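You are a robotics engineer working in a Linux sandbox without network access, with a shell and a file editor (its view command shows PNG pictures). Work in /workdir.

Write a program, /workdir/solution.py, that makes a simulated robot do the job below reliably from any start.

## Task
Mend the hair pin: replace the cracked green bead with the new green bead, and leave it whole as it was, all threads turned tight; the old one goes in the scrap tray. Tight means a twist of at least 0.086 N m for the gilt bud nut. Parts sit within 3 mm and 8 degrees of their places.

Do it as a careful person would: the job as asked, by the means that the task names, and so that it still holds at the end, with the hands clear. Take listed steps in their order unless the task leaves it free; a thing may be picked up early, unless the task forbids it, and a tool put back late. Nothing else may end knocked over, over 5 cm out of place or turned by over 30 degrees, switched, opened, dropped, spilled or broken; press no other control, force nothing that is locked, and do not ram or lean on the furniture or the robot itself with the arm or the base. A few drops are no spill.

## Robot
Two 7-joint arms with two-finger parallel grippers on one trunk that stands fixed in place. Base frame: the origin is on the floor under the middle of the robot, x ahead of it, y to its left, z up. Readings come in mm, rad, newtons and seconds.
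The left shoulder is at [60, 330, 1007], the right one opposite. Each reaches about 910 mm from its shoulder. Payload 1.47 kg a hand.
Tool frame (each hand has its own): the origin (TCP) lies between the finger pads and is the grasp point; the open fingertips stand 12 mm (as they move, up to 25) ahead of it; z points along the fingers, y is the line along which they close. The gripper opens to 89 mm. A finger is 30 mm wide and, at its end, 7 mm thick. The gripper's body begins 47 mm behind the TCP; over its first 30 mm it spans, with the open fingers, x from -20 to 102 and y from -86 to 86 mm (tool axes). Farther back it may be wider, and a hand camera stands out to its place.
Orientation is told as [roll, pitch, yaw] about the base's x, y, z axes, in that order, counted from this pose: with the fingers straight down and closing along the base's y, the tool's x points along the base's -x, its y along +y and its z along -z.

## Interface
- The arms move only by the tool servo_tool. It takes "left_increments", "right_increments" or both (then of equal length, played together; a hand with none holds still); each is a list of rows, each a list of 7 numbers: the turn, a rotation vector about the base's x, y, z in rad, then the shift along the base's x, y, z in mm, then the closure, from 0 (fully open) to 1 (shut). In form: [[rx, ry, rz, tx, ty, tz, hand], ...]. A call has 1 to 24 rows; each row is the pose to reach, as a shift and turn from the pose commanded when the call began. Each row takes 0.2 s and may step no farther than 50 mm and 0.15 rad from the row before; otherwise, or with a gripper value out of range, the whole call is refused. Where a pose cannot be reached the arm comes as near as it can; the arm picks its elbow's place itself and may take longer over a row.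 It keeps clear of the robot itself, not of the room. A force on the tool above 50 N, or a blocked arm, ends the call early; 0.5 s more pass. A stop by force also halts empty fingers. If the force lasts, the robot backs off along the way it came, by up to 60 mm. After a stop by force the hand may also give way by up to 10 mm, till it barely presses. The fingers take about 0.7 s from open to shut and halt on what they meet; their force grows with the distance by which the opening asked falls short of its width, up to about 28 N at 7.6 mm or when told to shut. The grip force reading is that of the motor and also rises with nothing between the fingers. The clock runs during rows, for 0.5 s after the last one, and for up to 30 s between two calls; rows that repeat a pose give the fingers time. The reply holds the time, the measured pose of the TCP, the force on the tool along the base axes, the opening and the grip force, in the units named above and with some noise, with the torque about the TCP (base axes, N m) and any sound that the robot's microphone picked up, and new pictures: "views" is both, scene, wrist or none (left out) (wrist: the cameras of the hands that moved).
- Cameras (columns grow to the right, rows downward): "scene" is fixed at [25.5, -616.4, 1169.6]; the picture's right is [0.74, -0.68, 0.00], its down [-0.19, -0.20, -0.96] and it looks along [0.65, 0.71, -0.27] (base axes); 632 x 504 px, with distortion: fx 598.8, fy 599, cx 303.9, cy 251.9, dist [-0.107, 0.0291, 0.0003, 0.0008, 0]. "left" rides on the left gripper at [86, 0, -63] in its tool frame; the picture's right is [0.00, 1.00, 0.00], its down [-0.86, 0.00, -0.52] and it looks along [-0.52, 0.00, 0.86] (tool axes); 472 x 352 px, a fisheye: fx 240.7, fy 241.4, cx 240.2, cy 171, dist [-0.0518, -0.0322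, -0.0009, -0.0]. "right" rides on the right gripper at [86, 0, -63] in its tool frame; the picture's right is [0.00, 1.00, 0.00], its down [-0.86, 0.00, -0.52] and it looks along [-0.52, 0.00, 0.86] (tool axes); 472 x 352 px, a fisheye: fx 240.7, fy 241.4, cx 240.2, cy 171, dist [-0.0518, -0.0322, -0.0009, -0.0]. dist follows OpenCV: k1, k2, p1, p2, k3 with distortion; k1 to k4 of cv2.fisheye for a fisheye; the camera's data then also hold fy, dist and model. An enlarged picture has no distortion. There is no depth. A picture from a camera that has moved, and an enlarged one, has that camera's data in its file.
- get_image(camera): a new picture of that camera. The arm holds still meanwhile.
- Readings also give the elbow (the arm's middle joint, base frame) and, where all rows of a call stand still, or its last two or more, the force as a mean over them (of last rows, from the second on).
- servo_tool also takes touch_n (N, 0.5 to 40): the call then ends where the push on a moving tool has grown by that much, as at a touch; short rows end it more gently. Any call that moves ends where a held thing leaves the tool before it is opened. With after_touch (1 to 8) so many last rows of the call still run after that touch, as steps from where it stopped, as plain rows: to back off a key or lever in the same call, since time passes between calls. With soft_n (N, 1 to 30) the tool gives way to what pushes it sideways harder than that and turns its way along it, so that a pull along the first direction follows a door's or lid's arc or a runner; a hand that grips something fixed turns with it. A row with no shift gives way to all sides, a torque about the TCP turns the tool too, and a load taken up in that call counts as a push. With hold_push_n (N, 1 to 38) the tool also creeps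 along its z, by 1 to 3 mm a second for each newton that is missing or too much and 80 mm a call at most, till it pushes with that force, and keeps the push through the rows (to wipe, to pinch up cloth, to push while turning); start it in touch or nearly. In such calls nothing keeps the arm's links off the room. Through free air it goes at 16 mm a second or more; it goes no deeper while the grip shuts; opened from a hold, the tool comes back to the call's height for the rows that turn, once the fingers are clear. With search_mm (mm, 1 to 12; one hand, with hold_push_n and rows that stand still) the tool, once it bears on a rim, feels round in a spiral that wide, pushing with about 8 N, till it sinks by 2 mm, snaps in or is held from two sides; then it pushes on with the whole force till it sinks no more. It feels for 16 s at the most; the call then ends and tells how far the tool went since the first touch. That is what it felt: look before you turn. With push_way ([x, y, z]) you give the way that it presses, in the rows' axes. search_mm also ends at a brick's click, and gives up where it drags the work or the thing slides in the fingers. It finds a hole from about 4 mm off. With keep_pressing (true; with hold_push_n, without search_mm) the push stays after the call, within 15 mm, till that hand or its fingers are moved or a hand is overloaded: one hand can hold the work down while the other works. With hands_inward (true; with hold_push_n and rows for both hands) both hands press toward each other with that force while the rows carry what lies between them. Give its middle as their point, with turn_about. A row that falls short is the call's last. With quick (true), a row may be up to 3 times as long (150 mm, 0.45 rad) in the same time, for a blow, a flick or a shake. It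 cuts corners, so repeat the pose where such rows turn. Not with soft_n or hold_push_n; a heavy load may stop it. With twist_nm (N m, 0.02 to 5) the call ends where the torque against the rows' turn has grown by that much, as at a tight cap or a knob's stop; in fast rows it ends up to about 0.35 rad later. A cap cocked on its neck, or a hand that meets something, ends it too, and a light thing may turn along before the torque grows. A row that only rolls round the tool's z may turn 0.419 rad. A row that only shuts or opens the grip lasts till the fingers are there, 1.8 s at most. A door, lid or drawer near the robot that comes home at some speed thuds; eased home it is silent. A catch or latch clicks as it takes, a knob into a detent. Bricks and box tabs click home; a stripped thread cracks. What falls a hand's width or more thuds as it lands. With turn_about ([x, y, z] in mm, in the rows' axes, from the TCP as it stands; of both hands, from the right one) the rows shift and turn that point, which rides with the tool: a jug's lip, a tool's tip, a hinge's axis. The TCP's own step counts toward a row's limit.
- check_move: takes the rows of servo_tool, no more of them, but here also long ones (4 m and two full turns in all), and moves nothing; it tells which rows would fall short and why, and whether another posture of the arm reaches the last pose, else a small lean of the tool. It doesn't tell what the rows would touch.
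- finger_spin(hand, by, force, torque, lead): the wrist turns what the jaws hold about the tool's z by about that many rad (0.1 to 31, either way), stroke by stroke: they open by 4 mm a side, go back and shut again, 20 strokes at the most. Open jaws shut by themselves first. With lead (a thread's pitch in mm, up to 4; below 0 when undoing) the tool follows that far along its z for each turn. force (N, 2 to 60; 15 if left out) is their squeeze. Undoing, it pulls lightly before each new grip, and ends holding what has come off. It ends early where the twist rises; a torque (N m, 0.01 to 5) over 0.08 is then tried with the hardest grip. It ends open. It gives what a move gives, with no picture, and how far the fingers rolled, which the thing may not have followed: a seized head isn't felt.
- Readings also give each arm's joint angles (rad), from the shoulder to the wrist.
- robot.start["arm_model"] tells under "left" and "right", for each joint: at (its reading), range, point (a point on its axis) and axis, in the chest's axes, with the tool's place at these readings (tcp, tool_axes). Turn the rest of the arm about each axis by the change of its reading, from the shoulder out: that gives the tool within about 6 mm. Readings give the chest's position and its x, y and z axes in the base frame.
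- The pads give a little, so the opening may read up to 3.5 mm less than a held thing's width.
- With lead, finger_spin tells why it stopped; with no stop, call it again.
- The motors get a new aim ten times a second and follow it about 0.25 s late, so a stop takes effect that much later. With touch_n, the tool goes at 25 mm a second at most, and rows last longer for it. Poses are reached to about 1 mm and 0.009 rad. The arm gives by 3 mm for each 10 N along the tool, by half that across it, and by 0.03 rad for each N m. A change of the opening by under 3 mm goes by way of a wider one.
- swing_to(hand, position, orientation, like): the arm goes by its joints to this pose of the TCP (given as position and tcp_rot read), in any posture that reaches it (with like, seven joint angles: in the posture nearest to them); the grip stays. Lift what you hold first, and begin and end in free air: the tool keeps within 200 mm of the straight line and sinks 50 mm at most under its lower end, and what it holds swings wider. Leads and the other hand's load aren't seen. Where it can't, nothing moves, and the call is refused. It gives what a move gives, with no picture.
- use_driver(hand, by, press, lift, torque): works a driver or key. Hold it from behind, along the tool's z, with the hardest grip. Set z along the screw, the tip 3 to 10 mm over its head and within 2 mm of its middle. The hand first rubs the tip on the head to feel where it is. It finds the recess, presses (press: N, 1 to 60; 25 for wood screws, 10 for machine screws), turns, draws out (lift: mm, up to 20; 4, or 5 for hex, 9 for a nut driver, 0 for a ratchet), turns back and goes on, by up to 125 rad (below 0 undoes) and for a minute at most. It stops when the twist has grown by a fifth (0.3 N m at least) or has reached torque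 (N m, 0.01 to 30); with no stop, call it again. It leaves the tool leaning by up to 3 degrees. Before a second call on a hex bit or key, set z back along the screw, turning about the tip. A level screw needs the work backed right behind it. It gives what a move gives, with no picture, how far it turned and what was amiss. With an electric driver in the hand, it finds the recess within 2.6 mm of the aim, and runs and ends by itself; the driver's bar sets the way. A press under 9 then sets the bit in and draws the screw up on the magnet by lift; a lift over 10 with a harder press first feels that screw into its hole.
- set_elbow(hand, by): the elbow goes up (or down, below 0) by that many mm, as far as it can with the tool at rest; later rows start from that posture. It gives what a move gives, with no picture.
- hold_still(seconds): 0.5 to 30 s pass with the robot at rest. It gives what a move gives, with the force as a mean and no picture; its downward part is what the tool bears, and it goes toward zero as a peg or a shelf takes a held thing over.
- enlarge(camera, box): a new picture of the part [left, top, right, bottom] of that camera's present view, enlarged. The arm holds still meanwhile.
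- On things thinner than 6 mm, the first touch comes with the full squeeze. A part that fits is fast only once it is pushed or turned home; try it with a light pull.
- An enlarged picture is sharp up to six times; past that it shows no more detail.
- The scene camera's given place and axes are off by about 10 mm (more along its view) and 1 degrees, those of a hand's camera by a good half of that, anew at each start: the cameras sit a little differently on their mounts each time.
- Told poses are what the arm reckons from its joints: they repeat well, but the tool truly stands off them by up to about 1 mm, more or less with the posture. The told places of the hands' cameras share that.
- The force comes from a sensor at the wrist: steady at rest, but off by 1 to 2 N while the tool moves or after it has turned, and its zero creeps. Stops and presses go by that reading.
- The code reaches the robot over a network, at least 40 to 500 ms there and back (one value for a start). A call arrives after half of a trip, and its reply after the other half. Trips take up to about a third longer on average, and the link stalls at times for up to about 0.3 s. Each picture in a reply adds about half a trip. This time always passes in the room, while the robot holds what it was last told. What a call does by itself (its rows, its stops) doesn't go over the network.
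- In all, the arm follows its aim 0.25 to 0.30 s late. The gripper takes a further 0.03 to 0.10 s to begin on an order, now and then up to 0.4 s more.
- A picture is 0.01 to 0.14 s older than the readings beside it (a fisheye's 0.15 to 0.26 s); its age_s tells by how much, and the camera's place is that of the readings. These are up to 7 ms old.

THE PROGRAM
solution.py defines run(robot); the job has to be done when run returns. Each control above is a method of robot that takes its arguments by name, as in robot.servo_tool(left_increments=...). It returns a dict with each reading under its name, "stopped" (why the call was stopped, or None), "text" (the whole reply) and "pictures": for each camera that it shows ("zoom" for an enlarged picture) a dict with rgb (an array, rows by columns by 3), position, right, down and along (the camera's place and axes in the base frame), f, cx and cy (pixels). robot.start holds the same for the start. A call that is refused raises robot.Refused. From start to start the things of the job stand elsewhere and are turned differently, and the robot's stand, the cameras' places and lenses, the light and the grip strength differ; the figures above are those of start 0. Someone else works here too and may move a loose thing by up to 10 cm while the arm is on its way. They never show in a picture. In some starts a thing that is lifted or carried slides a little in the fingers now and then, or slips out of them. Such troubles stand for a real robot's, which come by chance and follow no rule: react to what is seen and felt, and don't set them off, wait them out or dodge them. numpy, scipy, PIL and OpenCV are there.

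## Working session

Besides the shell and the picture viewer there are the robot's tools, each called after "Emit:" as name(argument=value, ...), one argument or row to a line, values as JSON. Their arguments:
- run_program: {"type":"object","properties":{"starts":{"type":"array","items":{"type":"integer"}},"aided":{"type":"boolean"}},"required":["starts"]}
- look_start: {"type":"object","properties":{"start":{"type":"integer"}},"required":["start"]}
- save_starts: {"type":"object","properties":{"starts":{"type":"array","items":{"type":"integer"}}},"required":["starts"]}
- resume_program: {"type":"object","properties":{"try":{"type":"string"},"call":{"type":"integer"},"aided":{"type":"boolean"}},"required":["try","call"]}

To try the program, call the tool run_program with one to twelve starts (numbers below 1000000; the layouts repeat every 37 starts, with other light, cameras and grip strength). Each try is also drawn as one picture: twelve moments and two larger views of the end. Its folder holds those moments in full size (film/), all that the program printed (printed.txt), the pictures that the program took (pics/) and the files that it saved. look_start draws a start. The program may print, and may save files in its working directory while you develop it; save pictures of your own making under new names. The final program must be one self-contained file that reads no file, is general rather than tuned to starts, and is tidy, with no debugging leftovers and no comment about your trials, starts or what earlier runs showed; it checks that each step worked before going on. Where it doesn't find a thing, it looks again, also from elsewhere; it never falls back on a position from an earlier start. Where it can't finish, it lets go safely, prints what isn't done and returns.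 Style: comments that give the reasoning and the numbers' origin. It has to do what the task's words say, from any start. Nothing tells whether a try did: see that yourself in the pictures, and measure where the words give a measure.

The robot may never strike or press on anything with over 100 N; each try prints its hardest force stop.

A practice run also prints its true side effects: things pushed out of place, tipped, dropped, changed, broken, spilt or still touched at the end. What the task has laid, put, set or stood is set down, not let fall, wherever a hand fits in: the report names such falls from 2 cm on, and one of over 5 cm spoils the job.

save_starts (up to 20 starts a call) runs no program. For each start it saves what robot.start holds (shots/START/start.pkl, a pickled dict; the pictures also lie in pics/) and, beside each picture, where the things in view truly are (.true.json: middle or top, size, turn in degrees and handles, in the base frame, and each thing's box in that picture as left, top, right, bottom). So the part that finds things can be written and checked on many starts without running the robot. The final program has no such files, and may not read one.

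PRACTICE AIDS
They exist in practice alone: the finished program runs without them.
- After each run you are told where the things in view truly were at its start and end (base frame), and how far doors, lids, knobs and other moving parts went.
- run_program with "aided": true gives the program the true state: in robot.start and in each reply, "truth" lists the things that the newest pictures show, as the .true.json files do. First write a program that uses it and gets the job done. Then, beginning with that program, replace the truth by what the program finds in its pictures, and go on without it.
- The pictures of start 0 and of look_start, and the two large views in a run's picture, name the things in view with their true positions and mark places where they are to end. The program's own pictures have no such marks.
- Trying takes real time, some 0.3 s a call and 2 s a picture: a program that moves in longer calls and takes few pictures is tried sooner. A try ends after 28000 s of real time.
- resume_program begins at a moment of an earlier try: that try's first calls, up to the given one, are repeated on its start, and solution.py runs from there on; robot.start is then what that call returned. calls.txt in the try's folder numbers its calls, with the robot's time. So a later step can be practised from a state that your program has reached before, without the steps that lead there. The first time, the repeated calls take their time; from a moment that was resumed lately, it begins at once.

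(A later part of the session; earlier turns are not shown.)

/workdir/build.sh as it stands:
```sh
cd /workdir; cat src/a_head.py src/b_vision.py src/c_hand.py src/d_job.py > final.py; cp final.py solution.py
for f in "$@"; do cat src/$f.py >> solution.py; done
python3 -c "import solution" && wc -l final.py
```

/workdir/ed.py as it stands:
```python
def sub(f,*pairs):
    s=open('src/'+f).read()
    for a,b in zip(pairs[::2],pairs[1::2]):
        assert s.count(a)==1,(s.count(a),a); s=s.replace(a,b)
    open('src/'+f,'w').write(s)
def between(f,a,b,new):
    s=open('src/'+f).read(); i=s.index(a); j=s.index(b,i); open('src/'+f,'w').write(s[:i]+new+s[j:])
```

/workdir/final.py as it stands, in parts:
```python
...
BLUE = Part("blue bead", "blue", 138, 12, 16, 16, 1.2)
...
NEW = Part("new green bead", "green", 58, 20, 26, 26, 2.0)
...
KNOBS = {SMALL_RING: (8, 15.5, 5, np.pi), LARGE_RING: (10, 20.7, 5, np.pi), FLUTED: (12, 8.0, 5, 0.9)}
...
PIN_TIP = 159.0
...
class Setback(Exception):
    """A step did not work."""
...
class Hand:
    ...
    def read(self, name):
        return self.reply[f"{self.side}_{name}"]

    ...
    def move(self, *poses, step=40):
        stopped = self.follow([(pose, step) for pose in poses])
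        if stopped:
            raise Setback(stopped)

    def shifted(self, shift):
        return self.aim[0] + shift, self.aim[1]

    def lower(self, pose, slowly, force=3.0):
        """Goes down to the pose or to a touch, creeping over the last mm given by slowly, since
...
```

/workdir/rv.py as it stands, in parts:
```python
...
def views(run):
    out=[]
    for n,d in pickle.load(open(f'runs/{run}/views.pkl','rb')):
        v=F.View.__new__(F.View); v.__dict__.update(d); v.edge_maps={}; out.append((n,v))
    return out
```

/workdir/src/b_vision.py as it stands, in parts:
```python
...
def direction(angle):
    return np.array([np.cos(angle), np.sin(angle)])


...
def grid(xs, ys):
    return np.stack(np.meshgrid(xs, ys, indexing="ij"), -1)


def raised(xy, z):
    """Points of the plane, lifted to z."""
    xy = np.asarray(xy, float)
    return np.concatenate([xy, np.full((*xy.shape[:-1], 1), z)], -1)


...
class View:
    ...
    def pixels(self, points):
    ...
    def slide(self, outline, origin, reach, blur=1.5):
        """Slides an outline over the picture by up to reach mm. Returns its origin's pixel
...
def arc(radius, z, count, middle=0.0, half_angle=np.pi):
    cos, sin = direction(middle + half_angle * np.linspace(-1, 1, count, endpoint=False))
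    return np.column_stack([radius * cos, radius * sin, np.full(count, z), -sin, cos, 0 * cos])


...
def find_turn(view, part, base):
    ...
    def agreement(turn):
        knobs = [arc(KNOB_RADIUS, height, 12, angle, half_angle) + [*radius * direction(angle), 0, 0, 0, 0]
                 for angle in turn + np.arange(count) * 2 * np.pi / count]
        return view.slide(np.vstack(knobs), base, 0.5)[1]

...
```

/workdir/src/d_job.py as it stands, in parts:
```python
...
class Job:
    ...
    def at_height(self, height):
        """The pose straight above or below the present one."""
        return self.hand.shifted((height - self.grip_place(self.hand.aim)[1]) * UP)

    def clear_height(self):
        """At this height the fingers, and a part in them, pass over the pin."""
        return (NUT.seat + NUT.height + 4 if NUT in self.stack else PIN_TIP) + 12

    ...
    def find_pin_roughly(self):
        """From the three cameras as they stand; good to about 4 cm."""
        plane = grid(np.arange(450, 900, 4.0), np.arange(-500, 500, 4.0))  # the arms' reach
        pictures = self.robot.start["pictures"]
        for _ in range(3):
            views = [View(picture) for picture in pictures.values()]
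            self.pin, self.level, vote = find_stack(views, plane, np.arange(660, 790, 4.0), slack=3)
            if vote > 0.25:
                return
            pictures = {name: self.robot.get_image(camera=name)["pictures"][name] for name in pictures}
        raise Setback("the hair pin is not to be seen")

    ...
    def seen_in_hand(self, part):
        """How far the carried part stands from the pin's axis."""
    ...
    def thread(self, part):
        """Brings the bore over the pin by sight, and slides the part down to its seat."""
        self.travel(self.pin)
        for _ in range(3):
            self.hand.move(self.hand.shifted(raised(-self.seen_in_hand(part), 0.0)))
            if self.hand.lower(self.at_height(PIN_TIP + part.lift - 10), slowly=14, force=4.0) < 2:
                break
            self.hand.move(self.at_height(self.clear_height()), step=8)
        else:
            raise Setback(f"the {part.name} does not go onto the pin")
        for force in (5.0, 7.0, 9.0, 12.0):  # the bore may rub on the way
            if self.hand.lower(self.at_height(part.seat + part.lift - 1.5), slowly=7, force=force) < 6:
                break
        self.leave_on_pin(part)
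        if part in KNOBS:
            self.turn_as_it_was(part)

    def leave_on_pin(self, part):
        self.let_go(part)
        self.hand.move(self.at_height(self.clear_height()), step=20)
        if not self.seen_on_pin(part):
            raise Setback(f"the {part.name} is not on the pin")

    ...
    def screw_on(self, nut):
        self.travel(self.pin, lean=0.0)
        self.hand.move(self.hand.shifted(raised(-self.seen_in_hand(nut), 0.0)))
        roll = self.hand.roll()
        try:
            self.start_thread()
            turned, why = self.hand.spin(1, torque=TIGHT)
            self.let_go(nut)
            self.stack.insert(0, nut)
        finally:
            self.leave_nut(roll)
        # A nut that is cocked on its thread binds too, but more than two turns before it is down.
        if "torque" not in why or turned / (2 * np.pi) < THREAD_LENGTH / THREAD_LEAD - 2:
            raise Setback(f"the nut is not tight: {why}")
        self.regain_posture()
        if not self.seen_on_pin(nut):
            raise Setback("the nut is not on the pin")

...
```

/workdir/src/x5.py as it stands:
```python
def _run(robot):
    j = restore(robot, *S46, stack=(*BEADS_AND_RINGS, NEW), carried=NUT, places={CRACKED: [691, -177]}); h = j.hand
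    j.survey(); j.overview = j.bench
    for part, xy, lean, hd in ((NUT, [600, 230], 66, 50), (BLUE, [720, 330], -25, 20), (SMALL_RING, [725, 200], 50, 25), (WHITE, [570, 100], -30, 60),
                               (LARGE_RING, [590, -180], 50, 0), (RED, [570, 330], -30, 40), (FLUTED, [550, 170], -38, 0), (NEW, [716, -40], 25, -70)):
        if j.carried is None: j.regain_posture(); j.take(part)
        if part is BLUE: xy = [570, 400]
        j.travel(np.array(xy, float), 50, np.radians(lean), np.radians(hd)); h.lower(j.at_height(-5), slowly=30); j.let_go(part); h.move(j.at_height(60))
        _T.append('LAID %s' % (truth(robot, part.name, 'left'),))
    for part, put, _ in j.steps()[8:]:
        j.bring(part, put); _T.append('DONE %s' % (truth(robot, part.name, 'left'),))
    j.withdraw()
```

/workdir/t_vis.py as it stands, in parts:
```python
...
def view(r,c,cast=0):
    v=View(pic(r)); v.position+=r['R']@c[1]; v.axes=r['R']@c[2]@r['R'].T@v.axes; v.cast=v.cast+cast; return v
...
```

View /workdir/runs/022_start49/film.png

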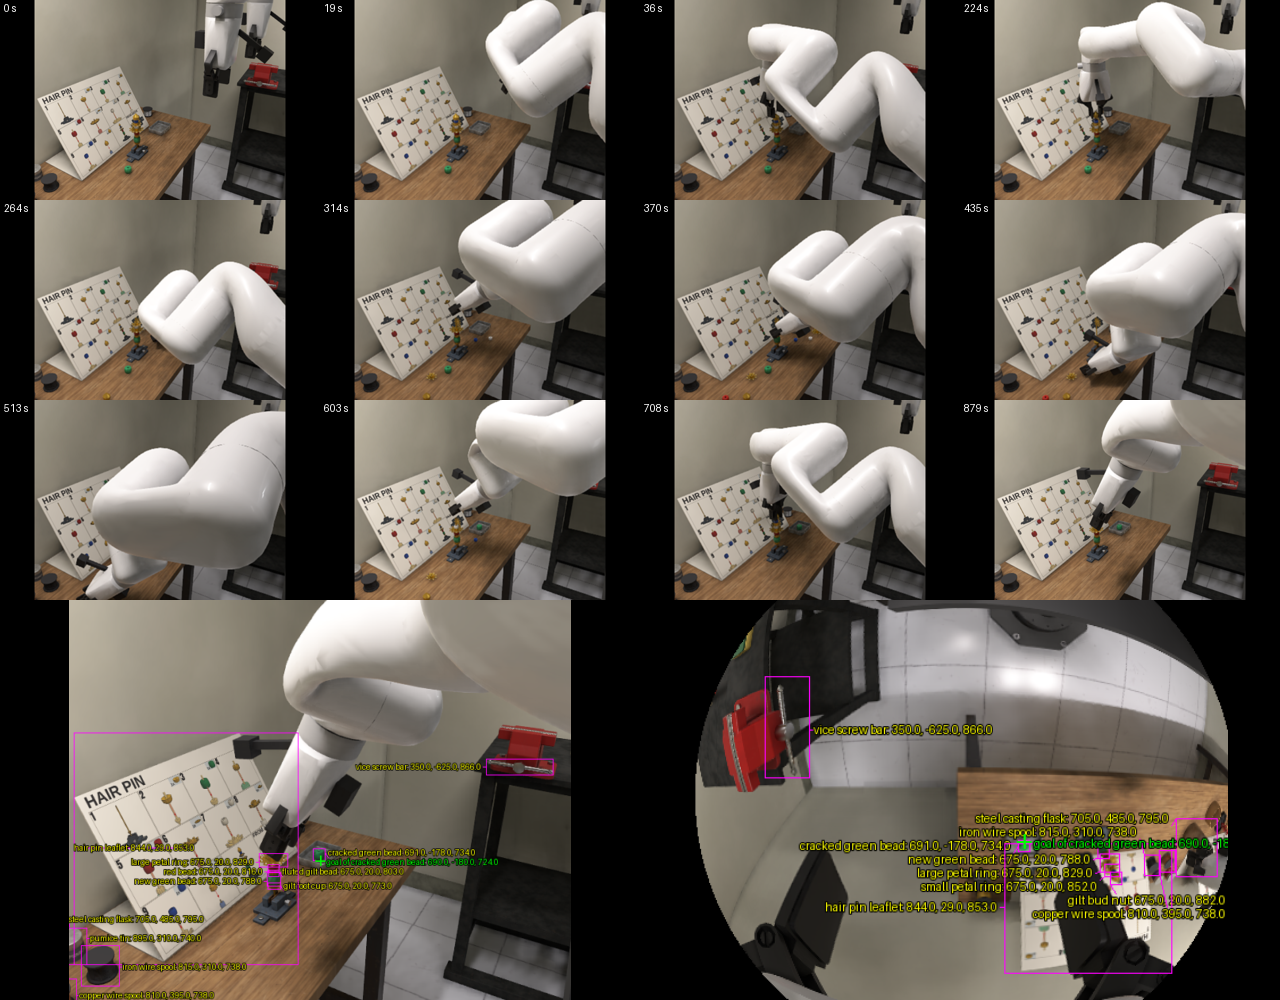

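```bash
cd /workdir; grep -v "set_fingers" runs/022_start74/trace.txt | cut -c1-190 | awk '$1>=117 && $1<=128'; cat > t10.py <<'E'
import numpy as np, final as F, rv, cv2, glob, re, sys
ims=[]
for run in sorted(glob.glob('runs/022*')):
    V=dict(rv.views(run[5:])); L=open(run+'/trace.txt').read().split('\n')
    for i,l in enumerate(L):
        m=re.match(r'(\d+) \S+ seen_on_pin\((.*)\) -> True',l)
        if not m: continue
        part=[p for p in (*F.BEADS_AND_RINGS,F.NUT,F.NEW,F.CRACKED) if p.name==m[2]][0]
        if part not in F.KNOBS: continue
        base=np.array(eval(re.search(r'-> \((\[.*?\])',L[i-1])[1])); v=V[int(m[1])]
        count, radius, height, half_angle = F.KNOBS[part]
        def ag(turn):
            k=[F.arc(F.KNOB_RADIUS,height,12,a,half_angle)+[*radius*F.direction(a),0,0,0,0] for a in turn+np.arange(count)*2*np.pi/count]
            return v.slide(np.vstack(k),base,0.5)[1]
        s=np.array([ag(t) for t in np.radians(np.arange(0,360/count))])
        print(run[5:],m[1],part.name,s.argmax(),s.max().round(2),s.min().round(2))
        if part is F.FLUTED:
            P=F.raised(base[:2]+F.grid(np.arange(-14,14,.1),np.arange(-14,14,.1)),base[2]+5)
            im=cv2.remap(v.rgb,v.pixels(P).astype(np.float32),None,1)[::-1,::-1].copy(); cv2.putText(im,run[-2:]+' '+m[1],(2,15),0,0.5,(255,255,0),1); ims.append(im)
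while len(ims)%4: ims.append(ims[0]*0)
cv2.imwrite('pics/fl.png',np.vstack([np.hstack(ims[i:i+4]) for i in range(0,len(ims),4)])[...,::-1])
E
python3 t10.py
```

```text
117 438s bring(cracked green bead .) -> None (-0.41 0.71 0.68 1.99 -2.16 0.67 2.16)
117 438s approach(new green bead [722.0, -90.0] (0.87)) -> () 
119 441s fit_level(<a> [722.0, -90.0, 719.65] 15) -> ([715.92, -90.75, 719.65] 0.62) 
119 441s approach(new green bead [715.92, -90.75] (0.87)) -> () 
121 443s fit_level(<a> [715.92, -90.75, 719.65] 15) -> ([716.19, -90.52, 719.65] 0.63) 
121 443s locate(new green bead) -> ([716.19, -90.52] None) 
121 443s approach(new green bead [716.19, -90.52]) -> (0.44 0.66) 
124 458s lower(([718.41, -88.78, 751.1] <a>)) -> 0.40 ([718.3, -88.7, 751.5] F [0.0, -0.2, 0.2] 35.60 )
126 461s take(new green bead) RAISED the new green bead is not in the fingers
126 461s approach(new green bead [716.14, -90.45] (0.87)) -> () 
128 465s fit_level(<a> [716.14, -90.45, 719.65] 15) -> ([708.42, -85.3, 719.65] 0.05) 
128 465s fit_level(<a> [716.14, -90.45, 732.65] 15) -> ([704.58, -101.89, 732.65] 0.10) 
128 465s fit_level(<a> [716.14, -90.45, 732.65] 15) -> ([703.79, -80.67, 732.65] 0.11) 
128 465s fit_level(<a> [716.14, -90.45, 732.65] 15) -> ([703.03, -78.18, 732.65] 0.11) 
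128 465s fit_level(<a> [716.14, -90.45, 732.65] 15) -> ([705.13, -78.67, 732.65] 0.10) 
128 465s fit_level(<a> [716.14, -90.45, 732.65] 15) -> ([702.4, -77.95, 732.65] 0.09) 
128 465s fit_level(<a> [716.14, -90.45, 732.65] 15) -> ([703.02, -78.41, 732.65] 0.09) 
128 465s fit_level(<a> [716.14, -90.45, 732.65] 15) -> ([703.25, -77.96, 732.65] 0.07) 
128 465s fit_level(<a> [716.14, -90.45, 732.65] 15) -> ([706.02, -77.55, 732.65] 0.05) 
128 465s fit_level(<a> [716.14, -90.45, 732.65] 15) -> ([705.79, -78.0, 732.65] 0.05) 
128 465s fit_level(<a> [716.14, -90.45, 732.65] 15) -> ([708.04, -87.32, 732.65] 0.05) 
128 465s fit_level(<a> [716.14, -90.45, 732.65] 15) -> ([708.06, -86.64, 732.65] 0.05) 
128 465s fit_level(<a> [716.14, -90.45, 732.65] 15) -> ([708.87, -88.02, 732.65] 0.06) 
128 465s fit_level(<a> [716.14, -90.45, 732.65] 15) -> ([708.67, -87.79, 732.65] 0.06) 
128 465s fit_level(<a> [716.14, -90.45, 732.65] 15) -> ([708.64, -88.69, 732.65] 0.06) 
128 465s fit_level(<a> [716.14, -90.45, 732.65] 15) -> ([708.78, -90.96, 732.65] 0.07) 
128 465s fit_level(<a> [716.14, -90.45, 732.65] 15) -> ([707.72, -77.58, 732.65] 0.07) 
128 465s fit_level(<a> [716.14, -90.45, 732.65] 15) -> ([707.72, -77.58, 732.65] 0.07) 
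128 465s fit_level(<a> [716.14, -90.45, 732.65] 15) -> ([704.14, -76.62, 732.65] 0.09) 
128 465s fit_level(<a> [716.14, -90.45, 732.65] 15) -> ([704.55, -76.86, 732.65] 0.09) 
128 465s fit_level(<a> [716.14, -90.45, 732.65] 15) -> ([705.65, -75.74, 732.65] 0.07) 
128 465s fit_level(<a> [716.14, -90.45, 732.65] 15) -> ([708.14, -90.72, 732.65] 0.06) 
128 465s fit_level(<a> [716.14, -90.45, 732.65] 15) -> ([705.78, -78.23, 732.65] 0.05) 
128 465s fit_level(<a> [716.14, -90.45, 732.65] 15) -> ([705.13, -78.67, 732.65] 0.05) 
128 465s fit_level(<a> [716.14, -90.45, 732.65] 15) -> ([707.76, -76.45, 732.65] 0.05) 
128 465s fit_level(<a> [716.14, -90.45, 732.65] 15) -> ([707.97, -76.45, 732.65] 0.05) 
128 465s fit_level(<a> [716.14, -90.45, 732.65] 15) -> ([708.12, -78.49, 732.65] 0.06) 
128 465s fit_level(<a> [716.14, -90.45, 732.65] 15) -> ([701.41, -82.43, 732.65] 0.06) 
128 465s fit_level(<a> [716.14, -90.45, 732.65] 15) -> ([703.81, -80.22, 732.65] 0.07) 
128 465s fit_level(<a> [716.14, -90.45, 732.65] 15) -> ([705.5, -93.12, 732.65] 0.08) 
128 465s fit_level(<a> [716.14, -90.45, 732.65] 15) -> ([705.08, -93.11, 732.65] 0.09) 
128 465s find_lying(new green bead [716.14, -90.45, 719.65]) -> None 
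022_start49 47 small petal ring 0 0.64 0.02
022_start49 69 large petal ring 18 0.48 -0.02
022_start49 91 fluted gilt bead 0 0.61 0.16
022_start49 149 fluted gilt bead 29 0.61 0.17
022_start49 181 large petal ring 18 0.48 -0.01
022_start49 213 small petal ring 0 0.66 -0.0
022_start51 47 small petal ring 1 0.61 -0.0
022_start51 69 large petal ring 18 0.56 -0.0
022_start51 91 fluted gilt bead 0 0.61 0.18
022_start51 149 fluted gilt bead 0 0.63 0.15
022_start51 195 large petal ring 19 0.58 0.0
022_start51 231 small petal ring 0 0.66 -0.01
022_start57 48 small petal ring 0 0.63 0.01
022_start57 70 large petal ring 18 0.55 0.0
022_start57 92 fluted gilt bead 0 0.61 0.18
022_start57 153 fluted gilt bead 3 0.62 0.2
022_start57 215 large petal ring 0 0.46 -0.01
022_start57 223 large petal ring 18 0.56 0.01
022_start57 258 small petal ring 0 0.62 -0.0
022_start74 48 small petal ring 0 0.64 0.02
022_start74 70 large petal ring 18 0.48 -0.01
022_start74 92 fluted gilt bead 23 0.27 0.17
022_start74 167 fluted gilt bead 29 0.61 0.22
022_start74 176 fluted gilt bead 7 0.3 0.23
022_start74 185 fluted gilt bead 8 0.63 0.16
022_start74 194 fluted gilt bead 21 0.64 0.15
022_start74 226 large petal ring 18 0.51 0.01
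022_start74 266 small petal ring 0 0.64 0.01
```

View /workdir/pics/fl.png

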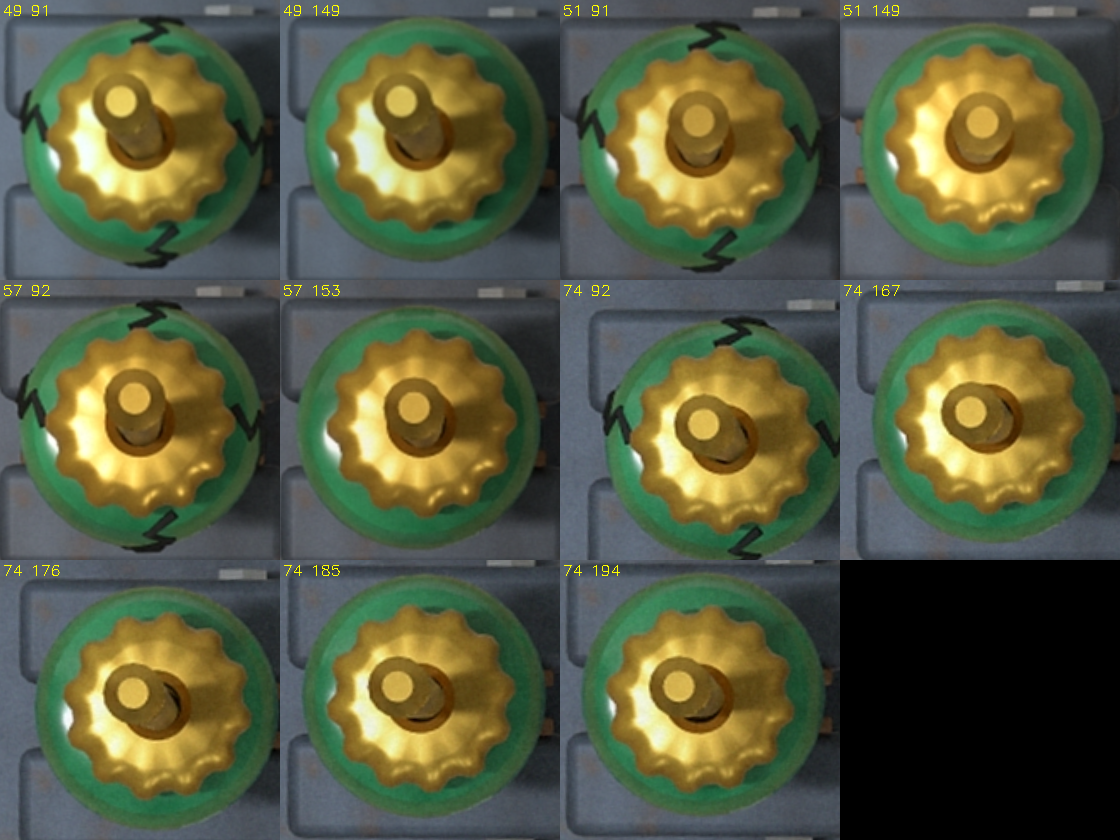

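```bash
cd /workdir; sed -i 's/base,0.5)/base,3)/' t10.py; time python3 t10.py | tail -22; grep -v "fit_level\|set_fingers\|approach" runs/022_start57/trace.txt | cut -c1-190 | awk '$1>=165 && $1<=216'
```

```text
022_start51 47 small petal ring 1 0.61 0.07
022_start51 69 large petal ring 18 0.56 0.06
022_start51 91 fluted gilt bead 0 0.61 0.27
022_start51 149 fluted gilt bead 0 0.63 0.28
022_start51 195 large petal ring 19 0.58 0.06
022_start51 231 small petal ring 0 0.66 0.1
022_start57 48 small petal ring 0 0.63 0.08
022_start57 70 large petal ring 18 0.55 0.06
022_start57 92 fluted gilt bead 0 0.61 0.27
022_start57 153 fluted gilt bead 3 0.62 0.28
022_start57 215 large petal ring 0 0.46 0.06
022_start57 223 large petal ring 18 0.56 0.06
022_start57 258 small petal ring 0 0.62 0.09
022_start74 48 small petal ring 0 0.64 0.1
022_start74 70 large petal ring 18 0.48 0.06
022_start74 92 fluted gilt bead 0 0.61 0.27
022_start74 167 fluted gilt bead 29 0.63 0.27
022_start74 176 fluted gilt bead 21 0.62 0.27
022_start74 185 fluted gilt bead 8 0.63 0.26
022_start74 194 fluted gilt bead 21 0.64 0.28
022_start74 226 large petal ring 18 0.51 0.07
022_start74 266 small petal ring 0 0.64 0.09
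165 531s lower(([665.16, -80.2, 835.6] <a>)) -> 1.40 ([665.4, -80.0, 837.0] F [-0.4, -0.3, 2.4] 20.80 )
169 536s seen_on_pin(red bead) -> True 
169 536s bring(red bead .) -> None (-0.35 0.53 0.89 1.94 -1.76 0.62 1.75)
172 548s lower(([667.88, -293.52, 787.6] <a>)) -> -0.20 ([668.0, -292.9, 787.4] F [-0.4, 0.1, 0.1] 27.60 )
173 548s find_lying(large petal ring [677.24, -296.72, 719.72]) -> None 
182 572s lower(([692.06, -350.3, 787.6] <a>)) -> -0.30 ([692.7, -350.5, 787.3] F [-0.1, -0.2, -0.1] 27.60 )
183 572s locate(large petal ring) -> ([699.98, -354.67] None) 
185 576s lower(([690.95, -350.61, 752.6] <a>)) -> 0.20 ([690.9, -350.6, 752.8] F [0.1, 0.1, 0.2] 23.70 )
186 578s take(large petal ring) -> None 
187 !! heard: thud
187 !! stopped in row 8 (right hand): the held thing left the tool; the commanded pose is now the measured one
191 593s lower(([685.77, -298.09, 787.6] <a>)) -> -0.10 ([686.1, -301.1, 787.5] F [0.0, 0.0, 0.0] 28.10 )
192 593s find_lying(large petal ring [695.1, -301.38, 719.72]) -> None 
201 615s lower(([710.07, -352.28, 787.6] <a>)) -> 0.40 ([710.3, -352.7, 788.0] F [0.0, 0.1, 0.3] 28.10 )
202 615s locate(large petal ring) -> ([718.92, -355.72] None) 
204 620s lower(([709.9, -351.66, 752.6] <a>)) -> -0.30 ([710.0, -352.0, 752.3] F [0.2, 0.0, 0.1] 23.90 )
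205 621s take(large petal ring) -> None 
207 625s seen_in_hand(large petal ring) -> [-0.5, -0.47] 
209 630s lower(([665.71, -79.82, 901.62] <a>)) -> 0.68 ([666.1, -80.2, 902.3] F [-0.4, -0.2, 0.4] 14.00 stopped in row 14 (right hand): the force on the tool change)
210 632s lower(([666.1, -80.2, 855.14] <a>)) -> 46.06 ([665.6, -80.5, 901.2] F [-0.2, -0.3, -0.3] 14.00 stopped in row 3 (right hand): the force on the tool changed)
211 636s lower(([665.6, -80.5, 855.14] <a>)) -> 1.46 ([665.6, -79.8, 856.6] F [-0.4, -0.4, 2.0] 14.00 )
215 641s seen_on_pin(large petal ring) -> True 
real	0m2.184s
user	0m2.280s
sys	0m0.093s
```

```bash
cd /workdir; for r in runs/022*; do echo $r; grep "press_and\|held_down\|spin\|!!" $r/trace.txt | cut -c1-170; grep "lower.*stopped" $r/trace.txt | awk '{print}' | grep -v "7[0-9][0-9]\.[0-9]*\] <a>" | cut -c1-120; done
```

```text
runs/022_start49
25 224s spin(-1) -> (40.14 it has come off its thread and is still held) ([674.8, 21.4, 907.0] F [3.0, -0.3, -2.3] 21.70 it has come off its thread and is still held)
242 714s press_and_roll(-1.20) -> None ([675.1, 20.2, 899.1] F [1.9, -1.2, 3.4] 21.70 )
243 719s press_and_roll(3.00) -> None ([675.7, 21.1, 898.6] F [4.3, -0.6, 3.5] 21.70 )
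244 721s is_held_down() -> True ([675.7, 21.1, 898.6] F [0.9, -0.5, 0.4] 21.70 stopped in row 8 (left hand): the force on the tool changed )
246 860s spin(1) -> (35.24 the twist at the wrist rose to the torque asked for) ([674.8, 20.1, 895.5] F [1.1, -0.2, -0.8] 32.50 the twist at the wrist rose to the torque 
241 708s lower(([674.99, 20.69, 897.93] <a>)) -> 4.17 ([674.9, 20.6, 902.1] F [0.1, 0.0, 0.4] 21.70 stopped in row 15 (l
runs/022_start51
25 218s spin(-1) -> (40.14 it has come off its thread and is still held) ([674.2, 19.1, 905.5] F [1.8, -4.7, 0.5] 21.60 it has come off its thread and is still held)
262 684s press_and_roll(-1.20) -> None ([676.4, 22.1, 896.6] F [-6.6, 5.4, 4.3] 21.60 )
263 688s press_and_roll(3.00) -> None ([674.3, 16.2, 896.0] F [-6.3, -2.7, 3.9] 21.60 )
264 691s is_held_down() -> True ([674.3, 16.2, 896.0] F [-0.2, 0.6, 0.7] 21.60 stopped in row 9 (left hand): the force on the tool changed )
266 828s spin(1) -> (35.05 the twist at the wrist rose to the torque asked for) ([675.5, 19.9, 893.4] F [0.1, -1.0, 0.2] 32.30 the twist at the wrist rose to the torque a
160 487s lower(([666.14, 19.7, 898.08] <a>)) -> 7.22 ([665.9, 19.8, 905.3] F [-0.4, 0.4, -0.2] 20.40 stopped in row 11 (
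164 492s lower(([665.94, 19.93, 898.08] <a>)) -> 7.42 ([665.9, 19.6, 905.5] F [-0.1, 0.1, -0.1] 20.40 stopped in row 10 
169 499s lower(([665.98, 20.22, 835.58] <a>)) -> 62.52 ([666.0, 20.3, 898.1] F [-0.1, 0.1, -0.1] 20.40 stopped in row 3 
170 500s lower(([666.0, 20.3, 835.58] <a>)) -> 62.92 ([666.2, 20.4, 898.5] F [-0.1, 0.1, -0.3] 20.40 stopped in row 3 (l
186 532s lower(([666.38, 19.85, 901.58] <a>)) -> 7.52 ([665.9, 20.4, 909.1] F [-0.8, 0.2, -0.3] 14.00 stopped in row 10 
206 569s lower(([665.87, 19.84, 897.79] <a>)) -> 7.91 ([666.0, 20.1, 905.7] F [-0.3, 0.2, -0.3] 16.80 stopped in row 11 
243 637s lower(([666.53, 20.51, 885.3] <a>)) -> 13.20 ([666.8, 20.3, 898.5] F [0.0, -0.1, -0.1] 15.50 stopped in row 3 (
244 639s lower(([666.8, 20.3, 885.33] <a>)) -> 13.37 ([666.8, 20.2, 898.7] F [-0.1, 0.0, -0.2] 15.50 stopped in row 3 (l
261 678s lower(([677.15, 19.16, 896.2] <a>)) -> 7.00 ([676.6, 19.4, 903.2] F [-0.7, 0.4, 0.0] 21.60 stopped in row 14 (l
runs/022_start57
25 212s spin(-1) -> (37.87 it has come off its thread and is still held) ([674.8, -80.4, 906.6] F [0.0, -1.1, -0.3] 22.10 it has come off its thread and is still held)
187 !! heard: thud
187 !! stopped in row 8 (right hand): the held thing left the tool; the commanded pose is now the measured one
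287 809s press_and_roll(-1.20) -> None ([675.1, -80.1, 896.7] F [-2.3, 0.9, 3.3] 22.10 )
288 814s press_and_roll(3.00) -> None ([674.9, -80.6, 896.2] F [-2.6, 0.5, 3.4] 22.10 )
289 817s is_held_down() -> True ([674.9, -80.6, 896.2] F [-0.6, 1.1, -0.5] 22.10 stopped in row 8 (right hand): the force on the tool changed)
291 960s spin(1) -> (35.73 the twist at the wrist rose to the torque asked for) ([675.2, -80.1, 891.7] F [-0.1, 0.2, -0.2] 32.50 the twist at the wrist rose to the torque
149 492s lower(([664.72, -80.08, 825.31] <a>)) -> 1.89 ([664.6, -80.3, 827.2] F [0.0, 0.0, 0.3] 17.90 stopped in row 23 
209 630s lower(([665.71, -79.82, 901.62] <a>)) -> 0.68 ([666.1, -80.2, 902.3] F [-0.4, -0.2, 0.4] 14.00 stopped in row 1
210 632s lower(([666.1, -80.2, 855.14] <a>)) -> 46.06 ([665.6, -80.5, 901.2] F [-0.2, -0.3, -0.3] 14.00 stopped in row 3
286 804s lower(([675.43, -80.86, 896.22] <a>)) -> 3.98 ([674.9, -80.2, 900.2] F [-0.1, 0.3, 0.4] 22.10 stopped in row 15
runs/022_start74
25 227s spin(-1) -> (41.02 it has come off its thread and is still held) ([674.8, -31.0, 904.4] F [-1.6, -0.2, -1.2] 21.60 it has come off its thread and is still held)
296 859s press_and_roll(-1.20) -> None ([675.5, -29.0, 898.1] F [-1.9, 0.6, 3.5] 21.90 )
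297 864s press_and_roll(3.00) -> None ([675.0, -32.1, 897.8] F [-5.8, -4.9, 3.8] 21.90 )
298 867s is_held_down() -> True ([675.1, -32.0, 897.8] F [-2.6, -3.2, 0.4] 21.90 stopped in row 9 (right hand): the force on the tool changed)
300 1011s spin(1) -> (35.73 the twist at the wrist rose to the torque asked for) ([675.0, -30.7, 894.3] F [0.2, -0.2, -0.3] 32.40 the twist at the wrist rose to the torqu
253 755s lower(([665.05, -30.93, 901.53] <a>)) -> 7.47 ([665.3, -30.6, 909.0] F [-0.2, -0.1, -0.3] 14.00 stopped in row 
257 761s lower(([665.09, -30.77, 901.52] <a>)) -> 7.38 ([665.3, -30.7, 908.9] F [-0.3, -0.1, 0.3] 14.00 stopped in row 9
278 807s lower(([664.49, -30.82, 885.22] <a>)) -> 12.88 ([664.1, -30.4, 898.1] F [0.1, 0.0, -0.2] 15.90 stopped in row 3
295 853s lower(([675.66, -29.95, 896.15] <a>)) -> 7.65 ([675.6, -29.7, 903.8] F [0.0, -0.3, 0.3] 21.60 stopped in row 12
```

```bash
cd /workdir; ls runs/022_start51; grep -E "^ *(159|160|164|168|169|170|171|243|244|245|262|263)\b" runs/022_start51/calls.txt | cut -c1-600; grep -v "fit_level\|set_fingers\|approach" runs/022_start51/trace.txt | cut -c1-190 | awk '($1>=15 && $1<=22) || ($1>=156 && $1<=172)|| ($1>=258)'
```

```text
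calls.txt
film
film.png
pics
printed.txt
solution.py
trace.txt
views.pkl
159 484.1 s servo_tool
160 487.0 s servo_tool
164 491.9 s servo_tool
168 497.9 s servo_tool
169 499.0 s servo_tool
170 500.2 s servo_tool
171 505.0 s servo_tool
243 637.4 s servo_tool
244 638.7 s servo_tool
245 641.1 s servo_tool
262 683.5 s servo_tool
263 688.5 s servo_tool
17 29s tilt_camera([-0.0, -0.01, 0.0]) -> None [-0.36, 0.43, 0.35]
17 29s measure_pin() -> None ([675.43, 19.19] 719.70 [0.01, 0.0, 0.03])
19 31s seen_on_pin(gilt bud nut) -> True 
22 35s lower(([675.43, 19.19, 894.2] <a>)) -> 0.10 ([675.4, 19.1, 894.3] F [0.1, 0.1, 0.3] 42.00 )
156 480s take(red bead) -> None 
158 483s seen_in_hand(red bead) -> [-0.64, 0.29] 
160 487s lower(([666.14, 19.7, 898.08] <a>)) -> 7.22 ([665.9, 19.8, 905.3] F [-0.4, 0.4, -0.2] 20.40 stopped in row 11 (left hand): the force on the tool changed)
162 488s seen_in_hand(red bead) -> [0.1, -0.08] 
164 492s lower(([665.94, 19.93, 898.08] <a>)) -> 7.42 ([665.9, 19.6, 905.5] F [-0.1, 0.1, -0.1] 20.40 stopped in row 10 (left hand): the force on the tool changed)
166 493s seen_in_hand(red bead) -> [-0.1, -0.62] 
168 498s lower(([665.98, 20.13, 898.08] <a>)) -> 0.52 ([666.0, 20.6, 898.6] F [-0.4, 0.1, -0.1] 20.40 )
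169 499s lower(([665.98, 20.22, 835.58] <a>)) -> 62.52 ([666.0, 20.3, 898.1] F [-0.1, 0.1, -0.1] 20.40 stopped in row 3 (left hand): the force on the tool changed )
170 500s lower(([666.0, 20.3, 835.58] <a>)) -> 62.92 ([666.2, 20.4, 898.5] F [-0.1, 0.1, -0.3] 20.40 stopped in row 3 (left hand): the force on the tool changed )
171 505s lower(([666.2, 20.4, 835.58] <a>)) -> 1.02 ([665.9, 20.4, 836.6] F [0.0, 0.0, 1.9] 20.40 )
259 674s seen_in_hand(gilt bud nut) -> [-1.79, -0.0] 
261 678s lower(([677.15, 19.16, 896.2] <a>)) -> 7.00 ([676.6, 19.4, 903.2] F [-0.7, 0.4, 0.0] 21.60 stopped in row 14 (left hand): the force on the tool changed)
262 684s press_and_roll(-1.20) -> None ([676.4, 22.1, 896.6] F [-6.6, 5.4, 4.3] 21.60 )
263 688s press_and_roll(3.00) -> None ([674.3, 16.2, 896.0] F [-6.3, -2.7, 3.9] 21.60 )
264 691s is_held_down() -> True ([674.3, 16.2, 896.0] F [-0.2, 0.6, 0.7] 21.60 stopped in row 9 (left hand): the force on the tool changed )
266 828s spin(1) -> (35.05 the twist at the wrist rose to the torque asked for) ([675.5, 19.9, 893.4] F [0.1, -1.0, 0.2] 32.30 the twist at the wrist rose to the torque asked for)
269 836s roll_to(0.58) -> None (0.48 0.93 -0.02 0.80 -0.01 1.43 0.48)
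272 841s swing(([548.2, 18.67, 989.15] <a>)) -> None (-0.66 0.50 1.46 1.95 -0.94 0.92 1.02)
274 843s seen_on_pin(gilt bud nut) -> True 
274 843s bring(gilt bud nut .) -> None (-0.29 0.61 0.96 1.84 -1.72 0.69 1.64)
```

```bash
cd /workdir; python3 - <<'E'
import glob,re,numpy as np
for run in sorted(glob.glob('runs/009*')+glob.glob('runs/008*')+glob.glob('runs/022*')):
    t=open(run+'/trace.txt').read()
    try:
        pin=np.array(eval(re.search(r'measure_pin.*?(\[.*?\])',t)[1]))
        m=re.search(r'seen_in_hand\(gilt bud nut\) -> (\[.*?\])\n.*?lower.*?-> ([-\d.]+) \((\[.*?\])',t)
        off=np.array(eval(m[1])); rem=float(m[2]); at=np.array(eval(m[3]))[:2]
        end=np.array(eval(re.findall(r'spin\(1\).*?\((\[.*?\])',t)[-1]))
        un=np.array(eval(re.findall(r'spin\(-1\).*?\((\[.*?\])',t)[0]))
        print(run[5:],'pin',pin,'corr',-off,'at',(at-pin).round(1),'rem',rem,'end',(end[:2]-pin).round(1),'un',(un[:2]-pin).round(1))
    except Exception as e: print(run,'-')
E
```

```text
runs/008_start37 -
runs/008_start38 -
runs/008_start39 -
runs/008_start62 -
runs/009_start37 -
runs/009_start40 -
runs/009_start41 -
runs/009_start42 -
runs/009_start43 -
runs/009_start44 -
runs/009_start45 -
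runs/009_start46 -
runs/009_start47 -
runs/009_start48 -
runs/022_start49 -
runs/022_start51 -
runs/022_start57 -
runs/022_start74 -
```

```bash
cd /workdir; cat > t11.py <<'E'
import glob,re,numpy as np,sys
for run in sorted(sum((glob.glob('runs/%s*'%a) for a in sys.argv[1:]),[])):
    t=open(run+'/trace.txt').read()
    try:
        pin=np.array(eval(re.search(r'measure_pin.*?(\[.*?\])',t)[1]))
        m=re.search(r'seen_in_hand\(gilt bud nut\) -> (\[.*?\]) *\n.*?lower.*?-> ([-\d.]+) \((\[.*?\])',t)
        off=np.array(eval(m[1])); rem=float(m[2]); at=np.array(eval(m[3]))[:2]
        end=np.array(eval(re.findall(r'spin\(1\).*?\((\[.*?\])',t)[-1]))
        un=np.array(eval(re.findall(r'spin\(-1\).*?\((\[.*?\])',t)[0]))
        print(run[5:],'pin',pin,'corr',-off,'at',(at-pin).round(1),'rem',rem,'end',(end[:2]-pin).round(1),'un',(un[:2]-pin).round(1))
    except Exception as e: print(run,'-')
E
python3 t11.py 008 009 022
```

```text
runs/008_start37 -
008_start38 pin [674.84 119.61] corr [-1.25 -0.18] at [-0.1 -0.5] rem 5.48 end [-0.5 -0.4] un [ 0.1 -0.3]
008_start39 pin [674.81  20.35] corr [-0.3  0.6] at [-0.1 -0.5] rem 4.38 end [ 0.3 -0.5] un [-0.4 -0.7]
runs/008_start62 -
runs/009_start37 -
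009_start40 pin [673.88  19.04] corr [1.86 0.48] at [1.8 0.2] rem 7.2 end [ 0.8 -0.3] un [ 0.5 -0.2]
009_start41 pin [674.75  19.43] corr [-0.93  0.45] at [-0.5  0.4] rem 4.38 end [0.5 0.5] un [0.  0.9]
009_start42 pin [674.97  19.95] corr [0.46 0.05] at [-0.2 -0.1] rem 6.4 end [-0.1 -0.6] un [ 0.  -0.6]
runs/009_start43 -
009_start44 pin [675.73  21.1 ] corr [-0.28 -0.03] at [-0.8 -0.9] rem 4.12 end [-0.3 -1.3] un [-0.6 -1.2]
009_start45 pin [675.5  120.69] corr [ 0.73 -1.38] at [ 0.7 -0.6] rem 7.32 end [-0.8 -0.8] un [-0.4 -0.4]
009_start46 pin [674.59  20.74] corr [-0.02  0.35] at [ 0.2 -0.5] rem 5.62 end [-0.7  1.5] un [ 0.  -0.2]
009_start47 pin [674.29 -80.51] corr [ 0.66 -0.29] at [0.6 0.3] rem 6.2 end [0.2 0.2] un [-0.3  0.5]
009_start48 pin [674.56  20.27] corr [-0.39  0.31] at [-0.4 -0.6] rem 4.37 end [ 0.4 -0.7] un [ 0.1 -0.9]
022_start49 pin [674.99  20.57] corr [-0.14  0.19] at [-0.1  0. ] rem 4.17 end [-0.2 -0.5] un [-0.2  0.8]
022_start51 pin [675.43  19.19] corr [1.79 0.  ] at [1.2 0.2] rem 7.0 end [0.1 0.7] un [-1.2 -0.1]
022_start57 pin [675.08 -80.35] corr [ 0.22 -0.58] at [-0.2  0.1] rem 3.98 end [0.1 0.2] un [-0.3 -0.1]
022_start74 pin [674.82 -30.27] corr [0.62 0.38] at [0.8 0.6] rem 7.65 end [ 0.2 -0.4] un [-0.  -0.7]
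```

```bash
cd /workdir; python3 - <<'E'
from ed import *
sub('b_vision.py','return view.slide(np.vstack(knobs), base, 0.5)[1]','return view.slide(np.vstack(knobs), base, 3)[1]')
between('d_job.py','        for _ in range(3):\n            self.hand.move(self.hand.shifted(raised(-self.seen_in_hand(part)','        self.leave_on_pin(part)\n        if part in KNOBS',
'''        for force in (6.0, 8.0, 10.0):  # N; the pin's cone pushes the arm aside the last bit
            self.hand.move(self.hand.shifted(raised(-self.seen_in_hand(part), 0.0)))
            if self.hand.lower(self.at_height(PIN_TIP + part.lift - 8), slowly=12, force=force) < 2:
                break
            self.hand.move(self.at_height(self.clear_height()), step=8)
        else:
            raise Setback(f"the {part.name} does not go onto the pin")
        for force in (7.0, 9.0, 11.0, 13.0, 15.0):  # the bore may catch where the thread ends
            if self.hand.lower(self.at_height(part.seat + part.lift - 1.5), slowly=7, force=force) < 7:
                break
        else:
            raise Setback(f"the {part.name} does not slide down the pin")
''')
sub('d_job.py','''        self.hand.move(self.hand.shifted(raised(-self.seen_in_hand(nut), 0.0)))
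''','''        # The upright hand sees the nut aslant, to 2 mm: good for a check, too coarse for aiming.
        if np.linalg.norm(self.seen_in_hand(nut)) > 3.5:
            raise Setback("the nut has shifted in the fingers")
''')
sub('x5.py','        if part is BLUE: xy = [570, 400]\n','','(BLUE, [720, 330], -25, 20)','(BLUE, [640, 310], -25, -10)')
E
sh build.sh z_dev z_res x5
```

```text
1170 final.py
```

Emit:
resume_program(
  try="009_start46",
  call=217,
  aided=true,
)

```text
start 46: the program crashed; ended at 958 s after 203 calls; force stops 0; side effects: none; picture: runs/023_start46/film.png
truly, at the start (base frame, mm): gilt foot cup middle [675.0, 20.0, 773.0], turned -90.0 degrees; new green bead middle [673.0, 319.0, 730.0], turned -165.0 degrees; fluted gilt bead middle [675.0, 20.0, 803.0], turned -90.0 degrees; red bead middle [675.0, 20.0, 816.0], turned -90.0 degrees; large petal ring middle [675.0, 20.0, 829.0], turned -90.0 degrees; white bead middle [675.0, 20.0, 841.0], turned -90.0 degrees; small petal ring middle [675.0, 20.0, 852.0], turned -90.0 degrees; blue bead middle [675.0, 20.0, 864.0], turned -90.0 degrees; gilt bud nut middle [675.0, 20.0, 882.0], turned -90.0 degrees; cracked green bead middle [675.0, 20.0, 788.0], turned -90.0 degrees; pin scrap top [690.0, -180.0, 724.0], turned -90.0 degrees
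truly, at the end (base frame, mm): gilt foot cup middle [675.0, 20.0, 773.0], turned -89.0 degrees; new green bead middle [738.0, 15.0, 730.0], turned -30.0 degrees; fluted gilt bead middle [541.0, 174.0, 729.0], turned -91.0 degrees; red bead middle [568.0, 324.0, 730.0], turned -49.0 degrees; large petal ring middle [590.0, -180.0, 725.0], turned -84.0 degrees; white bead middle [566.0, 94.0, 729.0], turned -29.0 degrees; small petal ring middle [726.0, 201.0, 725.0], turned -59.0 degrees; blue bead middle [633.0, 313.0, 728.0], turned -100.0 degrees; gilt bud nut middle [589.0, 216.0, 728.0], turned -46.0 degrees; cracked green bead middle [691.0, -177.0, 734.0], turned -98.0 degrees; pin scrap top [690.0, -180.0, 724.0], turned -90.0 degrees; scrap tray middle [690.0, -180.0, 730.0], turned -90.0 degrees; steel wire spool middle [815.0, -275.0, 738.0], turned -90.0 degrees; hair pin leaflet middle [847.0, 25.0, 853.0], turned -91.0 degrees; brass wire spool middle [895.0, -265.0, 738.0], turned -90.0 degrees; vice screw bar middle [350.0, -625.0, 866.0], turned to 0.0 degrees (shut 0.0, open 200.0)
truly, parts that move: vice screw bar turns from 0 (shut) to 200 (open) degrees: 0 at the start, 0 to 0 on the way, 0 at the end
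Trying again, as the new green bead is not to be found.
Trying again, as the new green bead is not to be found.
Trying again, as the new green bead is not to be found.
Trying again, as the new green bead is not to be found.
Trying again, as the new green bead is not to be found.
Trying again, as the new green bead is not to be found.
Traceback (most recent call last):
  File "solution.py", line 1223, in run
    try: _run(_R[0])
         ~~~~^^^^^^^
  File "solution.py", line 1256, in _run
    j.bring(part, put); _T.append('DONE %s' % (truth(robot, part.name, 'left'),))
    ~~~~~~~^^^^^^^^^^^
  File "solution.py", line 1215, in _br
    def _br(s, part, put): _P[0] = part; return _bring(s, part, put)
                                                ~~~~~~^^^^^^^^^^^^^^
  File "solution.py", line 1201, in g
    try: o = f(*a, **k)
             ~^^^^^^^^^
  File "solution.py", line 1133, in bring
    raise Setback(f"{TRIES} tries with the {part.name} failed")
<run_path>.Setback: 6 tries with the new green bead failed
```

```bash
cd /workdir; grep "LAID" runs/023_start46/trace.txt; grep -v "fit_level\|approach" runs/023_start46/trace.txt | cut -c1-170 | grep -B12 -A12 "LAID" | tail -30
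```

```text
LAID ([589.0, 216.0, 728.0], 127, -46.0)
LAID ([633.0, 313.0, 728.0], 87, -100.0)
LAID ([726.0, 201.0, 725.0], 0, -59.0)
LAID ([566.0, 94.0, 729.0], 87, -29.0)
LAID ([590.0, -180.0, 725.0], 0, -84.0)
LAID ([568.0, 324.0, 730.0], 87, -49.0)
LAID ([541.0, 174.0, 729.0], 85, -91.0)
LAID ([738.0, 15.0, 730.0], 0, -30.0)
73 712s take(red bead) -> None 
75 721s lower(([579.71, 338.16, 737.26] <a>)) -> 12.04 ([580.0, 338.1, 749.3] F [-0.3, -0.3, 0.7] 20.90 stopped in row 24 (left hand): the force on the tool changed)
76 722s set_fingers(29) -> None ([580.0, 338.1, 749.3] F [-0.4, -0.1, 0.2] 28.80 )
LAID ([568.0, 324.0, 730.0], 87, -49.0)
80 727s seen_on_pin(fluted gilt bead) -> True 
84 736s lower(([664.73, 21.55, 827.26] <a>)) -> -0.06 ([664.5, 21.9, 827.2] F [0.1, 0.0, 0.2] 27.60 )
85 736s set_fingers(0) -> None ([664.3, 21.4, 827.3] F [-0.2, -0.9, 0.3] 17.50 )
86 740s take(fluted gilt bead) -> None 
88 749s lower(([565.6, 169.96, 735.28] <a>)) -> 14.12 ([565.1, 170.1, 749.4] F [-0.4, -0.5, 0.1] 17.50 stopped in row 23 (left hand): the force on the tool changed)
89 750s set_fingers(26) -> None ([565.1, 170.1, 749.3] F [-0.6, -0.2, -0.2] 25.70 )
LAID ([541.0, 174.0, 729.0], 85, -91.0)
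93 755s seen_on_pin(new green bead) -> True 
97 764s lower(([664.73, 21.55, 808.06] <a>)) -> 0.14 ([664.9, 21.6, 808.2] F [-0.2, -0.2, 0.0] 35.50 )
98 765s set_fingers(0) -> None ([664.7, 21.1, 808.3] F [-0.2, -1.0, -0.1] 25.70 )
99 769s take(new green bead) -> None 
101 774s lower(([717.01, -42.68, 744.63] <a>)) -> 47.57 ([717.0, -43.3, 792.2] F [4.6, -2.5, -0.6] 25.70 stopped in row 4 (left hand): the force on the tool changed )
102 775s set_fingers(34) -> None ([717.0, -43.4, 792.8] F [2.4, -1.5, 0.2] 33.10 )
LAID ([738.0, 15.0, 730.0], 0, -30.0)
105 truth new green bead [738.0, 15.0, 730.0] tilt 0 yaw -30.0
106 truth new green bead [738.0, 15.0, 730.0] tilt 0 yaw -30.0
107 truth new green bead [738.0, 15.0, 730.0] tilt 0 yaw -30.0
107 790s lower(([706.72, -44.25, 788.06] <a>)) -> 0.04 ([706.7, -44.4, 788.1] F [-0.3, -0.2, 0.1] 39.10 )
108 truth new green bead [738.0, 15.0, 730.0] tilt 0 yaw -30.0
108 790s find_lying(new green bead [715.86, -40.46, 720.18]) -> None 
109 truth new green bead [738.0, 15.0, 730.0] tilt 0 yaw -30.0
110 truth new green bead [738.0, 15.0, 730.0] tilt 0 yaw -30.0
111 truth new green bead [738.0, 15.0, 730.0] tilt 0 yaw -30.0
112 truth new green bead [738.0, 15.0, 730.0] tilt 0 yaw -30.0
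113 truth new green bead [738.0, 15.0, 730.0] tilt 0 yaw -30.0
114 truth new green bead [738.0, 15.0, 730.0] tilt 0 yaw -30.0
```

```bash
cd /workdir; python3 - <<'E'
from ed import *
sub('x5.py','(NEW, [716, -40], 25, -70)','(NEW, [610, -70], -30, 0)')
E
sh build.sh z_dev z_res x5
```

```text
1170 final.py
```

Emit:
resume_program(
  try="009_start46",
  call=217,
  aided=true,
)

```text
start 46: the program crashed; ended at 666 s after 50 calls; force stops 0; side effects: none; picture: runs/024_start46/film.png
truly, at the start (base frame, mm): gilt foot cup middle [675.0, 20.0, 773.0], turned -90.0 degrees; new green bead middle [673.0, 319.0, 730.0], turned -165.0 degrees; fluted gilt bead middle [675.0, 20.0, 803.0], turned -90.0 degrees; red bead middle [675.0, 20.0, 816.0], turned -90.0 degrees; large petal ring middle [675.0, 20.0, 829.0], turned -90.0 degrees; white bead middle [675.0, 20.0, 841.0], turned -90.0 degrees; small petal ring middle [675.0, 20.0, 852.0], turned -90.0 degrees; blue bead middle [675.0, 20.0, 864.0], turned -90.0 degrees; gilt bud nut middle [675.0, 20.0, 882.0], turned -90.0 degrees; cracked green bead middle [675.0, 20.0, 788.0], turned -90.0 degrees; pin scrap top [690.0, -180.0, 724.0], turned -90.0 degrees
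truly, at the end (base frame, mm): gilt foot cup middle [675.0, 20.0, 773.0], turned -89.0 degrees; new green bead middle [675.0, 20.0, 788.0], turned 159.0 degrees; fluted gilt bead middle [675.0, 20.0, 803.0], turned -86.0 degrees; red bead middle [675.0, 20.0, 816.0], turned -89.0 degrees; large petal ring middle [675.0, 20.0, 829.0], turned -90.0 degrees; white bead middle [577.0, 40.0, 726.0], turned 72.0 degrees; small petal ring middle [726.0, 201.0, 725.0], turned -59.0 degrees; blue bead middle [634.0, 315.0, 728.0], turned -109.0 degrees; gilt bud nut middle [588.0, 217.0, 728.0], turned -46.0 degrees; cracked green bead middle [691.0, -177.0, 734.0], turned -98.0 degrees; pin scrap top [690.0, -180.0, 724.0], turned -90.0 degrees; hair pin leaflet middle [847.0, 25.0, 853.0], turned -91.0 degrees; iron wire spool middle [815.0, 310.0, 738.0], turned -90.0 degrees; scrap tray middle [690.0, -180.0, 730.0], turned -90.0 degrees; copper wire spool middle [810.0, 395.0, 738.0], turned -90.0 degrees; steel casting flask middle [705.0, 485.0, 795.0], turned -90.0 degrees
truly, parts that move: vice screw bar turns from 0 (shut) to 200 (open) degrees: 0 at the start, 0 to 0 on the way, 0 at the end
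Traceback (most recent call last):
  File "solution.py", line 1223, in run
    try: _run(_R[0])
         ~~~~^^^^^^^
  File "solution.py", line 1253, in _run
    j.travel(np.array(xy, float), 50, np.radians(lean), np.radians(hd)); h.lower(j.at_height(-5), slowly=30); j.let_go(part); h.move(j.at_height(60))
    ~~~~~~~~^^^^^^^^^^^^^^^^^^^^^^^^^^^^^^^^^^^^^^^^^^^^^^^^^^^^^^^^^^^
  File "solution.py", line 673, in travel
    self.hand.move(*self.route(xy, height or self.clear_height(), lean, heading))
    ~~~~~~~~~~~~~~^^^^^^^^^^^^^^^^^^^^^^^^^^^^^^^^^^^^^^^^^^^^^^^^^^^^^^^^^^^^^^^
  File "solution.py", line 510, in move
    raise Setback(stopped)
<run_path>.Setback: stopped in row 17 (left hand): the held thing left the tool; the commanded pose is now the measured one
```

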